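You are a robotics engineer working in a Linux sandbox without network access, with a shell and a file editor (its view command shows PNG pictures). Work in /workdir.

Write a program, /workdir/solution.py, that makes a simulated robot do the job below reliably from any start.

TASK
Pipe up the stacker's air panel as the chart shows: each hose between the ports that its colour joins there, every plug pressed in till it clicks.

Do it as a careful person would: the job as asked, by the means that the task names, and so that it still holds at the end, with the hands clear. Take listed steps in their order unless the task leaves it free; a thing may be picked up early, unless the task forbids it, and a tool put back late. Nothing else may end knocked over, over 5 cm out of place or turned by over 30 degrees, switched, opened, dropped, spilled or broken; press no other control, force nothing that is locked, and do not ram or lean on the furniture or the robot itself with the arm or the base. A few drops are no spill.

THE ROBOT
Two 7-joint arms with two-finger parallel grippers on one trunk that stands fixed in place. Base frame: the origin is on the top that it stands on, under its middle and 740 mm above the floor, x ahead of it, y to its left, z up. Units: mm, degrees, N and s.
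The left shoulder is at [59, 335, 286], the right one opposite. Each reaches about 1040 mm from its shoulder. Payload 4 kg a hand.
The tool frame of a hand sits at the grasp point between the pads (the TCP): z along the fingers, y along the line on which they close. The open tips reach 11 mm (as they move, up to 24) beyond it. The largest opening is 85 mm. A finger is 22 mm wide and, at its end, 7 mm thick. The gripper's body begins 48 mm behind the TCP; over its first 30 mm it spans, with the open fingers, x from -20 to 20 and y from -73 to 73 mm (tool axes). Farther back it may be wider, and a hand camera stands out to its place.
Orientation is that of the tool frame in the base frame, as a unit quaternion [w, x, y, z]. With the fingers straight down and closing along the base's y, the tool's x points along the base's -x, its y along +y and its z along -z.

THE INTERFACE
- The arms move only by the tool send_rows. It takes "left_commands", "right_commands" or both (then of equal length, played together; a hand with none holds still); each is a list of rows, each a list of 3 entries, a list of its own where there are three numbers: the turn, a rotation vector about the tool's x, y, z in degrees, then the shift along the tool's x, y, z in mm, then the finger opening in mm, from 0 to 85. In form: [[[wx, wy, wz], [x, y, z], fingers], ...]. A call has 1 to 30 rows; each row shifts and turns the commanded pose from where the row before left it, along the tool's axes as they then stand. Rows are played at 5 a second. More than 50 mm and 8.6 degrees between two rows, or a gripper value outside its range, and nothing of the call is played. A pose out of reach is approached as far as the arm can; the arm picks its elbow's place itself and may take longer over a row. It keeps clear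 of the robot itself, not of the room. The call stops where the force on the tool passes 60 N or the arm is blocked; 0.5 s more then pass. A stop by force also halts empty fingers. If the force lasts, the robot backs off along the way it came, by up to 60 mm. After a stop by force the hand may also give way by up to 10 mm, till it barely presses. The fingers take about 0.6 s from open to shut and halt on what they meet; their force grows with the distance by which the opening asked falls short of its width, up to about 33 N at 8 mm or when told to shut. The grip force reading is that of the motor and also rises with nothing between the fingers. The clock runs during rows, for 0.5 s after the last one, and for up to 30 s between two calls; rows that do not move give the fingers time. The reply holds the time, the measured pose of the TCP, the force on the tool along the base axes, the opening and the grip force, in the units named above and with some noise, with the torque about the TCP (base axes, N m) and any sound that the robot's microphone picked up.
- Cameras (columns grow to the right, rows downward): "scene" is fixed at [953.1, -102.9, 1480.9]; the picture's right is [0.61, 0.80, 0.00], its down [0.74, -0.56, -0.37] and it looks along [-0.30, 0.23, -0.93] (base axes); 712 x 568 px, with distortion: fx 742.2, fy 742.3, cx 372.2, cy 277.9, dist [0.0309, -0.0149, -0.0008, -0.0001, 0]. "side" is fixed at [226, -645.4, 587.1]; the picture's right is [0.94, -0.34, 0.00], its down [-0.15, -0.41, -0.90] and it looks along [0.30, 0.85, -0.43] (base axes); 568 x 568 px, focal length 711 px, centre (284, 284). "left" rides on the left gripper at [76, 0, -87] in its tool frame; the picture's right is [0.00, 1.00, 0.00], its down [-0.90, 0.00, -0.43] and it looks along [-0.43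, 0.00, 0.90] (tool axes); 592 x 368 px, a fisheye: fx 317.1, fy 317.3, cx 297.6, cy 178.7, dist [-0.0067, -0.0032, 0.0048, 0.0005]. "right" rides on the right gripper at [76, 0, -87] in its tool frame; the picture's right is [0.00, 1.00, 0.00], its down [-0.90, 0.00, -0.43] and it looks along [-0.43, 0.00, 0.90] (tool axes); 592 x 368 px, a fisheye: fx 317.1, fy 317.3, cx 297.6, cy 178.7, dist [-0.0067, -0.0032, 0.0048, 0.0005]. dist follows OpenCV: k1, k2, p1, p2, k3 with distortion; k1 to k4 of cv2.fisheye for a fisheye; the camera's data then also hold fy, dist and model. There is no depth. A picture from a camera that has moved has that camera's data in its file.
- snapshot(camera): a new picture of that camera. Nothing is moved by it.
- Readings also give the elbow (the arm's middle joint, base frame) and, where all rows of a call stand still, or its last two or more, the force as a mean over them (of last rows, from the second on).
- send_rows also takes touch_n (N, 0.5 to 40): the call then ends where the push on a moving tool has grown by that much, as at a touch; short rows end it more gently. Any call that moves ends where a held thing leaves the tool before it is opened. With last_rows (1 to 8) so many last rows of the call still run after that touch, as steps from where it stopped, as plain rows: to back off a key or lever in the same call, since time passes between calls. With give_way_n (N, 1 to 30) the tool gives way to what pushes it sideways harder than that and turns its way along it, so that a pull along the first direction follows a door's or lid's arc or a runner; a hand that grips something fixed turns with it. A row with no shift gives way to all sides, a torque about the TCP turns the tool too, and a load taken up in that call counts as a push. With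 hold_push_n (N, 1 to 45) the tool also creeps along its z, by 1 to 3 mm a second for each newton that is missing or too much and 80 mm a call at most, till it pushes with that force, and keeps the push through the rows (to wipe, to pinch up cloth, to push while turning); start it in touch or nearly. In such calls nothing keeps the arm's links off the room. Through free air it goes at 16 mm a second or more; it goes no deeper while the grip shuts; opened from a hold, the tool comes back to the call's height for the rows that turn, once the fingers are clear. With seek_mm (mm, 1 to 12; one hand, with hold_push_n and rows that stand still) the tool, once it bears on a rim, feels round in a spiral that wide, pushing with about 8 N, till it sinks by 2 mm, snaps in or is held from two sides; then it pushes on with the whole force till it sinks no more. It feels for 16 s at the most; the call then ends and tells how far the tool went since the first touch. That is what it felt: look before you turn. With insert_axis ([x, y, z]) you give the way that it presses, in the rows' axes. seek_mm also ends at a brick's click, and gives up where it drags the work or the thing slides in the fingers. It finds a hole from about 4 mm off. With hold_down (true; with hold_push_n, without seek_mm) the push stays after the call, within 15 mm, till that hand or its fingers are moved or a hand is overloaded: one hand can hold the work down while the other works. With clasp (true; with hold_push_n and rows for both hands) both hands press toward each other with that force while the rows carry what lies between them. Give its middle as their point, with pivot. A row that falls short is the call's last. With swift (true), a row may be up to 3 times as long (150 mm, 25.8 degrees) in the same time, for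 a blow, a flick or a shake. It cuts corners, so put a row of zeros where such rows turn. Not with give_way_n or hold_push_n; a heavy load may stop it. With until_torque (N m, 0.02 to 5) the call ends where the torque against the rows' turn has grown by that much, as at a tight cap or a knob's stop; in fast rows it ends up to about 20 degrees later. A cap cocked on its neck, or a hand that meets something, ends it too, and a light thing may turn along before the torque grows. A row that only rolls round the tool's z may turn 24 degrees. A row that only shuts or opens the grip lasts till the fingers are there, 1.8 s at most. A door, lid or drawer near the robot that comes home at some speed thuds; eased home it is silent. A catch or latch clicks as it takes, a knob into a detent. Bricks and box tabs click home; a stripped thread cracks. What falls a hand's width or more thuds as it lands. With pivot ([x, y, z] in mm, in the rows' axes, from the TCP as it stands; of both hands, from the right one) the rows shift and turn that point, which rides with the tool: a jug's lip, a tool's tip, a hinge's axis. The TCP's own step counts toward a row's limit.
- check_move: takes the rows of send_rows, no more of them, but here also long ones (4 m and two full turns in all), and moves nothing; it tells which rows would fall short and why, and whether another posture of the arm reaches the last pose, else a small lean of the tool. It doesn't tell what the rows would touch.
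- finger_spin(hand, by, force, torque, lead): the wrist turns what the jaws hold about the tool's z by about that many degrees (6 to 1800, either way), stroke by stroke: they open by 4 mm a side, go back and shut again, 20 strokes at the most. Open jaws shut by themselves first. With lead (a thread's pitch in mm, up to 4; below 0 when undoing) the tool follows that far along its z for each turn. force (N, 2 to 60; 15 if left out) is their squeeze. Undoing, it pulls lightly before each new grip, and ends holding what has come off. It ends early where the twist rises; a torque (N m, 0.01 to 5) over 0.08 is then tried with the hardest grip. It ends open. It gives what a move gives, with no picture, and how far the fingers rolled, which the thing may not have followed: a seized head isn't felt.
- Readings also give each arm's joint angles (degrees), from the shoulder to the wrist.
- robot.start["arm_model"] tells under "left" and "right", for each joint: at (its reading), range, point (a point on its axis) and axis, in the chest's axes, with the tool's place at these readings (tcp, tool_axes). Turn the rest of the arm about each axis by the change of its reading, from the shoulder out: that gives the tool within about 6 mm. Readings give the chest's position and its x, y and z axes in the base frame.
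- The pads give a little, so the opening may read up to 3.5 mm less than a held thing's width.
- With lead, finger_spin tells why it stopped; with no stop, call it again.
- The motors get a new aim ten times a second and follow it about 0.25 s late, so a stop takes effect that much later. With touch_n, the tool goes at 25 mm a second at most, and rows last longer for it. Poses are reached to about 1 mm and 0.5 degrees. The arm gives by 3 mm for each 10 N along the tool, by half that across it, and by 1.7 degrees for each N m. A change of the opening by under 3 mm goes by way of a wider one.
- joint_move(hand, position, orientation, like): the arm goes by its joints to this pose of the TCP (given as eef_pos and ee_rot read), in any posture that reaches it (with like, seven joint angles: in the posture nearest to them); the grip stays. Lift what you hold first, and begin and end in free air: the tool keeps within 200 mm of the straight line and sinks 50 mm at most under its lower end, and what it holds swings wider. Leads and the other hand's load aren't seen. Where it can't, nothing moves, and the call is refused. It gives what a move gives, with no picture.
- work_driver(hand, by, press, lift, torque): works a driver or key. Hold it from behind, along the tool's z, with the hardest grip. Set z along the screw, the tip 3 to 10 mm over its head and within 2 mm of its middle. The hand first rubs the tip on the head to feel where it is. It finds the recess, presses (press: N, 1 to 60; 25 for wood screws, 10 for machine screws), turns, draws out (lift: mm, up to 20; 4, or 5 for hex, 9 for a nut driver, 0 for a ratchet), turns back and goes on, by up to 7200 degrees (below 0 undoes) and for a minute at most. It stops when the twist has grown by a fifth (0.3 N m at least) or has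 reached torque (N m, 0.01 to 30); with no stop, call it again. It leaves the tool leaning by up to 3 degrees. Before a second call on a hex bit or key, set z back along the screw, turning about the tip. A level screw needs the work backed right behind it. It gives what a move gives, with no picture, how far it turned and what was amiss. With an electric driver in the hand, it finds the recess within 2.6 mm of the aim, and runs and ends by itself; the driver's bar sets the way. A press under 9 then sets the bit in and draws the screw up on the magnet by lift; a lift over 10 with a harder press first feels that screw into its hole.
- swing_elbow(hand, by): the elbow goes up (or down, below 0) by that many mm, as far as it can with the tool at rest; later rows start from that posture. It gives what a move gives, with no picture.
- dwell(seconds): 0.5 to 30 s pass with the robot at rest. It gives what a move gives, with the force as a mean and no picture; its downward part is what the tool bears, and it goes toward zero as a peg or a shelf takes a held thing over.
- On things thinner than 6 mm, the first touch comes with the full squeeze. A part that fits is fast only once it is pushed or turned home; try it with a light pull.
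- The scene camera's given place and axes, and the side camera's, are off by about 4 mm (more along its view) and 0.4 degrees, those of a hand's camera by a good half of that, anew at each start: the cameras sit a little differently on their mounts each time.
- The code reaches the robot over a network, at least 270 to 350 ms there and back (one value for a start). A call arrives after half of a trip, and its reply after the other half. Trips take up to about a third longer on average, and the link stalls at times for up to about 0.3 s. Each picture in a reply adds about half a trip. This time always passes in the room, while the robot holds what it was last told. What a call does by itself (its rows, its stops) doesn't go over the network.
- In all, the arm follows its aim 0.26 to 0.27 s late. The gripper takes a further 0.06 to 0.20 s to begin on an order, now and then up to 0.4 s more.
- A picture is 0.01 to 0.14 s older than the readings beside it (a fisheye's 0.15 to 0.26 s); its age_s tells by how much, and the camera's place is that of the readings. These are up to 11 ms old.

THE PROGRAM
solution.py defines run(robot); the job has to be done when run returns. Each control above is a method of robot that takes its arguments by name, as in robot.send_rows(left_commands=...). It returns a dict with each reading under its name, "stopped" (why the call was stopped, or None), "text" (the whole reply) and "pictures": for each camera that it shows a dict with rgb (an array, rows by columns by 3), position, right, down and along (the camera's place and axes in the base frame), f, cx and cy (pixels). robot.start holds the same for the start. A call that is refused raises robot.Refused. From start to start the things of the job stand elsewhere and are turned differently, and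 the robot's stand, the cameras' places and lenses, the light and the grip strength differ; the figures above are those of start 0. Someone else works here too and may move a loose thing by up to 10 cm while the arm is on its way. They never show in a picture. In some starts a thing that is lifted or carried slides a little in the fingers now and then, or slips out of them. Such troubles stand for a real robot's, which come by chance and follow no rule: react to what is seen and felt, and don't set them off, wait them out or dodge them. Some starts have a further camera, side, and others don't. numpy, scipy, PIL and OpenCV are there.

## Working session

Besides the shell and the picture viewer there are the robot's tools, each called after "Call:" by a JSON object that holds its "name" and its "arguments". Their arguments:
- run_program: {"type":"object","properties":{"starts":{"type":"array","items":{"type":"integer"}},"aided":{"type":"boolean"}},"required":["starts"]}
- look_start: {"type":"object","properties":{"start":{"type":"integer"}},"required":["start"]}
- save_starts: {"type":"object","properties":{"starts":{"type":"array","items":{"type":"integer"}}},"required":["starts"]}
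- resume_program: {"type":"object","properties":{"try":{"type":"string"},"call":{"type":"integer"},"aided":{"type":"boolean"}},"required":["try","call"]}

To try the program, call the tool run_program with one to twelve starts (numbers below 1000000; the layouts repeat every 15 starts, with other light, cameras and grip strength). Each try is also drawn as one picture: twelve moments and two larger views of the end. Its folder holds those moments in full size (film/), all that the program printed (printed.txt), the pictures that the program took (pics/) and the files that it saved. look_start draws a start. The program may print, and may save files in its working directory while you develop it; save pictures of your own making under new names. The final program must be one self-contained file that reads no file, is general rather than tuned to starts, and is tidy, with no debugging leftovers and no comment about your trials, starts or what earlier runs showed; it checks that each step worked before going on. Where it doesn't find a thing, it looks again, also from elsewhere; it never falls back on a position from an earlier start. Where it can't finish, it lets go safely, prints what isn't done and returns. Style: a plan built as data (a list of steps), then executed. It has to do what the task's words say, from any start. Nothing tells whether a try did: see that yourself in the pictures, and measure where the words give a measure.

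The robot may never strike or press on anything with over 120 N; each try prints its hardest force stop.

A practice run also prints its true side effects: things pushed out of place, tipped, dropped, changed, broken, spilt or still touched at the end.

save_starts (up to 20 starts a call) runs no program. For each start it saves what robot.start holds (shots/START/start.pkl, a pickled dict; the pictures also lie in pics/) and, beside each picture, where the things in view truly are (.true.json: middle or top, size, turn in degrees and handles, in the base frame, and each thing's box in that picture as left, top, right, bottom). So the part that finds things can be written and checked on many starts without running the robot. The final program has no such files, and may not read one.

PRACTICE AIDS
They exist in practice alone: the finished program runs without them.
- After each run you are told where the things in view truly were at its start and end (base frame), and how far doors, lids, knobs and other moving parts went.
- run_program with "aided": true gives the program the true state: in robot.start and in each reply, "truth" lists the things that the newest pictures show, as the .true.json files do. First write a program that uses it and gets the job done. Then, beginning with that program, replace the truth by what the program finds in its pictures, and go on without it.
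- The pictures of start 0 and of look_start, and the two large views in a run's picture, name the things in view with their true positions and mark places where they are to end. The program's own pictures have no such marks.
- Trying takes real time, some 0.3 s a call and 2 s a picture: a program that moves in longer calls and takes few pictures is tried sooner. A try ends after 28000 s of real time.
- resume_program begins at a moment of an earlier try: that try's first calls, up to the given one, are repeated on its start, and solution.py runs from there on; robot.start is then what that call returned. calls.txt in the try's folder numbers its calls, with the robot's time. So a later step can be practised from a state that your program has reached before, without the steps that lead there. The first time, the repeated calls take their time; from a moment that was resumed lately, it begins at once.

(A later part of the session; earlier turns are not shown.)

```bash
cd /workdir/dev && cat /tmp/a.txt; (python3 t10.py 1 4 5 7 8 > /tmp/a.txt 2>&1 &); python3 t10.py 2 3 14 10 11 12; cat /tmp/a.txt
```

```text
start 0 yaw 45 chart [-115.  264.] True ('black', 'red', 'green', 'yellow', 'blue') 8s
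   black  D    side 1 left  tilt 45 from   60 land  150 total 25.1 pick 1000.0 first 0.0 best2 0.0
   red    C    side 0 left  tilt 45 from -120 land  150 total 27.5 pick 1000.0 first 0.2 best2 0.0
   green  A    side 0 left  tilt 45 from -150 land  120 total 4.4 pick 0.9 first 0.0 best2 0.0
   yellow IN   side 1 left  tilt 45 from -135 land  -45 total 6.4 pick 0.3 first 0.0 best2 2.3
   blue   AIR  side 1 left  tilt 45 from -150 land  -60 total 1.0 pick 0.0 first 0.0 best2 0.4
start 6 yaw 45 chart [ 70. 260.] True ('black', 'red', 'yellow', 'green', 'blue') 8s
   black  D    side 1 left  tilt 45 from   60 land  150 total 25.1 pick 1000.0 first 0.0 best2 0.0
   red    C    side 0 left  tilt 45 from -135 land  135 total 28.2 pick 1000.0 first 0.0 best2 0.6
   yellow IN   side 1 left  tilt 45 from -135 land  -45 total 2.2 pick 0.4 first 0.0 best2 0.0
   green  A    side 0 left  tilt 45 from -135 land  135 total 8.4 pick 0.0 first 0.0 best2 4.3
   blue   P    side 1 left  tilt 45 from  150 land -120 total 1.5 pick 0.0 first 0.8 best2 0.0
start 2 yaw 90 chart [ 50. 270.] False ('yellow', 'green', 'blue', 'black', 'red') 9s
   yellow IN   side 1 left  tilt 45 from -105 land  -15 total 5.6 pick 2.3 first 2.1 best2 0.0
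   green  A    side 1 left  tilt 45 from  -75 land   15 total 5.7 pick 0.4 first 1.4 best2 0.0
   blue   AIR  side 1 left  tilt 45 from -120 land  -30 total 0.2 pick 0.0 first 0.0 best2 0.1
   black  D    side 1 left  tilt 35 from   45 land  135 total 3.8 pick 1.1 first 0.6 best2 0.0
   red    DOWN side 0 left  tilt 35 from   30 land  -60 total 2.4 pick 1.0 first 0.6 best2 0.1
start 3 yaw 90 chart [ 50. 270.] False ('yellow', 'green', 'blue', 'black', 'red') 8s
   yellow IN   side 1 right tilt 35 from -120 land  -30 total 11.3 pick 5.5 first 4.4 best2 0.0
   green  A    side 1 left  tilt 45 from  -75 land   15 total 6.1 pick 0.8 first 1.6 best2 0.0
   blue   AIR  side 1 left  tilt 45 from -120 land  -30 total 1.2 pick 1.0 first 0.0 best2 0.1
   black  D    side 1 left  tilt 35 from   45 land  135 total 6.8 pick 4.2 first 0.6 best2 0.0
   red    C    side 1 left  tilt 35 from  -75 land   15 total 10.8 pick 4.8 first 1.7 best2 0.0
start 14 yaw 90 chart [ 67. 300.] True ('green', 'yellow', 'blue', 'black', 'red') 8s
   green  A    side 1 left  tilt 45 from  -60 land   30 total 1.3 pick 0.0 first 0.0 best2 0.0
   yellow B    side 0 left  tilt 45 from  -60 land -150 total 6.9 pick 2.5 first 0.0 best2 1.2
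   blue   P    side 0 left  tilt 45 from -105 land  165 total 3.7 pick 3.2 first 0.1 best2 0.0
   black  D    side 1 left  tilt 45 from  -45 land   45 total 26.4 pick 1000.0 first 0.3 best2 0.0
   red    DOWN side 0 left  tilt 35 from   30 land  -60 total 2.3 pick 0.8 first 0.6 best2 0.1
start 10 yaw 45 chart [ 15. 288.] True ('black', 'red', 'yellow', 'green', 'blue') 9s
   black  D    side 1 left  tilt 45 from   60 land  150 total 25.1 pick 1000.0 first 0.0 best2 0.0
   red    C    side 0 left  tilt 45 from -135 land  135 total 27.4 pick 1000.0 first 0.0 best2 0.5
   yellow IN   side 1 left  tilt 45 from -135 land  -45 total 3.8 pick 2.2 first 0.0 best2 0.0
   green  A    side 0 left  tilt 45 from -135 land  135 total 6.3 pick 0.5 first 0.0 best2 1.0
   blue   P    side 1 left  tilt 45 from  165 land -105 total 2.0 pick 0.4 first 0.0 best2 0.0
start 11 yaw 45 chart [-117.  307.] True ('black', 'red', 'yellow', 'green', 'blue') 9s
   black  D    side 1 left  tilt 45 from   60 land  150 total 25.1 pick 1000.0 first 0.0 best2 0.0
   red    C    side 0 left  tilt 45 from -135 land  135 total 26.9 pick 1000.0 first 0.0 best2 0.0
   yellow IN   side 1 left  tilt 45 from -135 land  -45 total 2.5 pick 0.9 first 0.0 best2 0.0
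   green  A    side 0 left  tilt 45 from -135 land  135 total 10.4 pick 5.1 first 0.0 best2 0.7
   blue   AIR  side 1 left  tilt 45 from -150 land  -60 total 1.0 pick 0.0 first 0.0 best2 0.4
start 12 yaw 45 chart [ -8. 294.] True ('black', 'red', 'yellow', 'green', 'blue') 8s
   black  D    side 1 left  tilt 45 from   60 land  150 total 25.1 pick 1000.0 first 0.0 best2 0.0
   red    C    side 0 left  tilt 45 from -135 land  135 total 27.4 pick 1000.0 first 0.0 best2 0.6
   yellow IN   side 1 left  tilt 55 from -135 land  -45 total 4.7 pick 2.2 first 0.6 best2 0.0
   green  A    side 0 left  tilt 45 from -135 land  135 total 5.8 pick 0.0 first 0.0 best2 0.7
   blue   P    side 1 left  tilt 45 from  150 land -120 total 1.6 pick 0.0 first 0.8 best2 0.0
start 1 yaw 45 chart [ 69. 249.] True ('black', 'red', 'green', 'yellow', 'blue') 10s
   black  D    side 1 left  tilt 45 from   60 land  150 total 25.1 pick 1000.0 first 0.0 best2 0.0
   red    C    side 0 left  tilt 45 from -120 land  150 total 28.6 pick 1000.0 first 0.2 best2 0.7
   green  OUT  side 1 right tilt 45 from  165 land -105 total 4.9 pick 2.0 first 2.0 best2 0.0
   yellow IN   side 1 left  tilt 55 from -135 land  -45 total 8.6 pick 1.9 first 0.6 best2 2.2
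   blue   AIR  side 1 left  tilt 45 from -150 land  -60 total 1.0 pick 0.0 first 0.0 best2 0.4
start 4 yaw 45 chart [ 47. 258.] True ('black', 'red', 'yellow', 'green', 'blue') 10s
   black  D    side 0 left  tilt 35 from -135 land  135 total 4.6 pick 2.9 first 1.3 best2 0.0
   red    C    side 0 left  tilt 45 from -135 land  135 total 29.1 pick 1000.0 first 0.0 best2 1.6
   yellow IN   side 1 right tilt 45 from -135 land  -45 total 5.5 pick 2.0 first 2.0 best2 0.0
   green  A    side 0 left  tilt 45 from -135 land  135 total 8.8 pick 1.6 first 0.0 best2 3.5
   blue   P    side 1 left  tilt 45 from  165 land -105 total 1.6 pick 0.0 first 0.0 best2 0.0
start 5 yaw 45 chart [ -6. 335.] True ('black', 'red', 'yellow', 'green', 'blue') 9s
   black  D    side 1 left  tilt 45 from   60 land  150 total 25.1 pick 1000.0 first 0.0 best2 0.0
   red    C    side 0 left  tilt 45 from -135 land  135 total 26.3 pick 1000.0 first 0.0 best2 0.0
   yellow IN   side 1 left  tilt 45 from -135 land  -45 total 3.8 pick 2.3 first 0.0 best2 0.0
   green  A    side 0 left  tilt 45 from -135 land  135 total 8.2 pick 3.3 first 0.0 best2 0.0
   blue   P    side 1 left  tilt 45 from  165 land -105 total 1.6 pick 0.0 first 0.0 best2 0.0
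start 7 yaw 45 chart [ 57. 274.] True ('black', 'red', 'yellow', 'green', 'blue') 9s
   black  D    side 1 left  tilt 45 from   60 land  150 total 25.1 pick 1000.0 first 0.0 best2 0.0
   red    C    side 0 left  tilt 45 from -135 land  135 total 28.1 pick 1000.0 first 0.0 best2 0.4
   yellow IN   side 1 left  tilt 55 from -135 land  -45 total 4.3 pick 1.9 first 0.6 best2 0.0
   green  A    side 0 left  tilt 45 from -135 land  135 total 8.6 pick 0.9 first 0.0 best2 2.0
   blue   P    side 1 left  tilt 45 from  165 land -105 total 1.6 pick 0.0 first 0.0 best2 0.0
start 8 yaw 45 chart [ 65. 285.] True ('black', 'red', 'yellow', 'green', 'blue') 9s
   black  D    side 1 left  tilt 45 from   60 land  150 total 25.1 pick 1000.0 first 0.0 best2 0.0
   red    C    side 0 left  tilt 45 from -135 land  135 total 27.5 pick 1000.0 first 0.0 best2 0.6
   yellow IN   side 1 left  tilt 45 from -135 land  -45 total 3.8 pick 2.3 first 0.0 best2 0.0
   green  A    side 0 left  tilt 35 from -135 land  135 total 10.6 pick 3.1 first 0.6 best2 2.0
   blue   P    side 1 left  tilt 45 from  150 land -120 total 1.6 pick 0.0 first 0.8 best2 0.0
```

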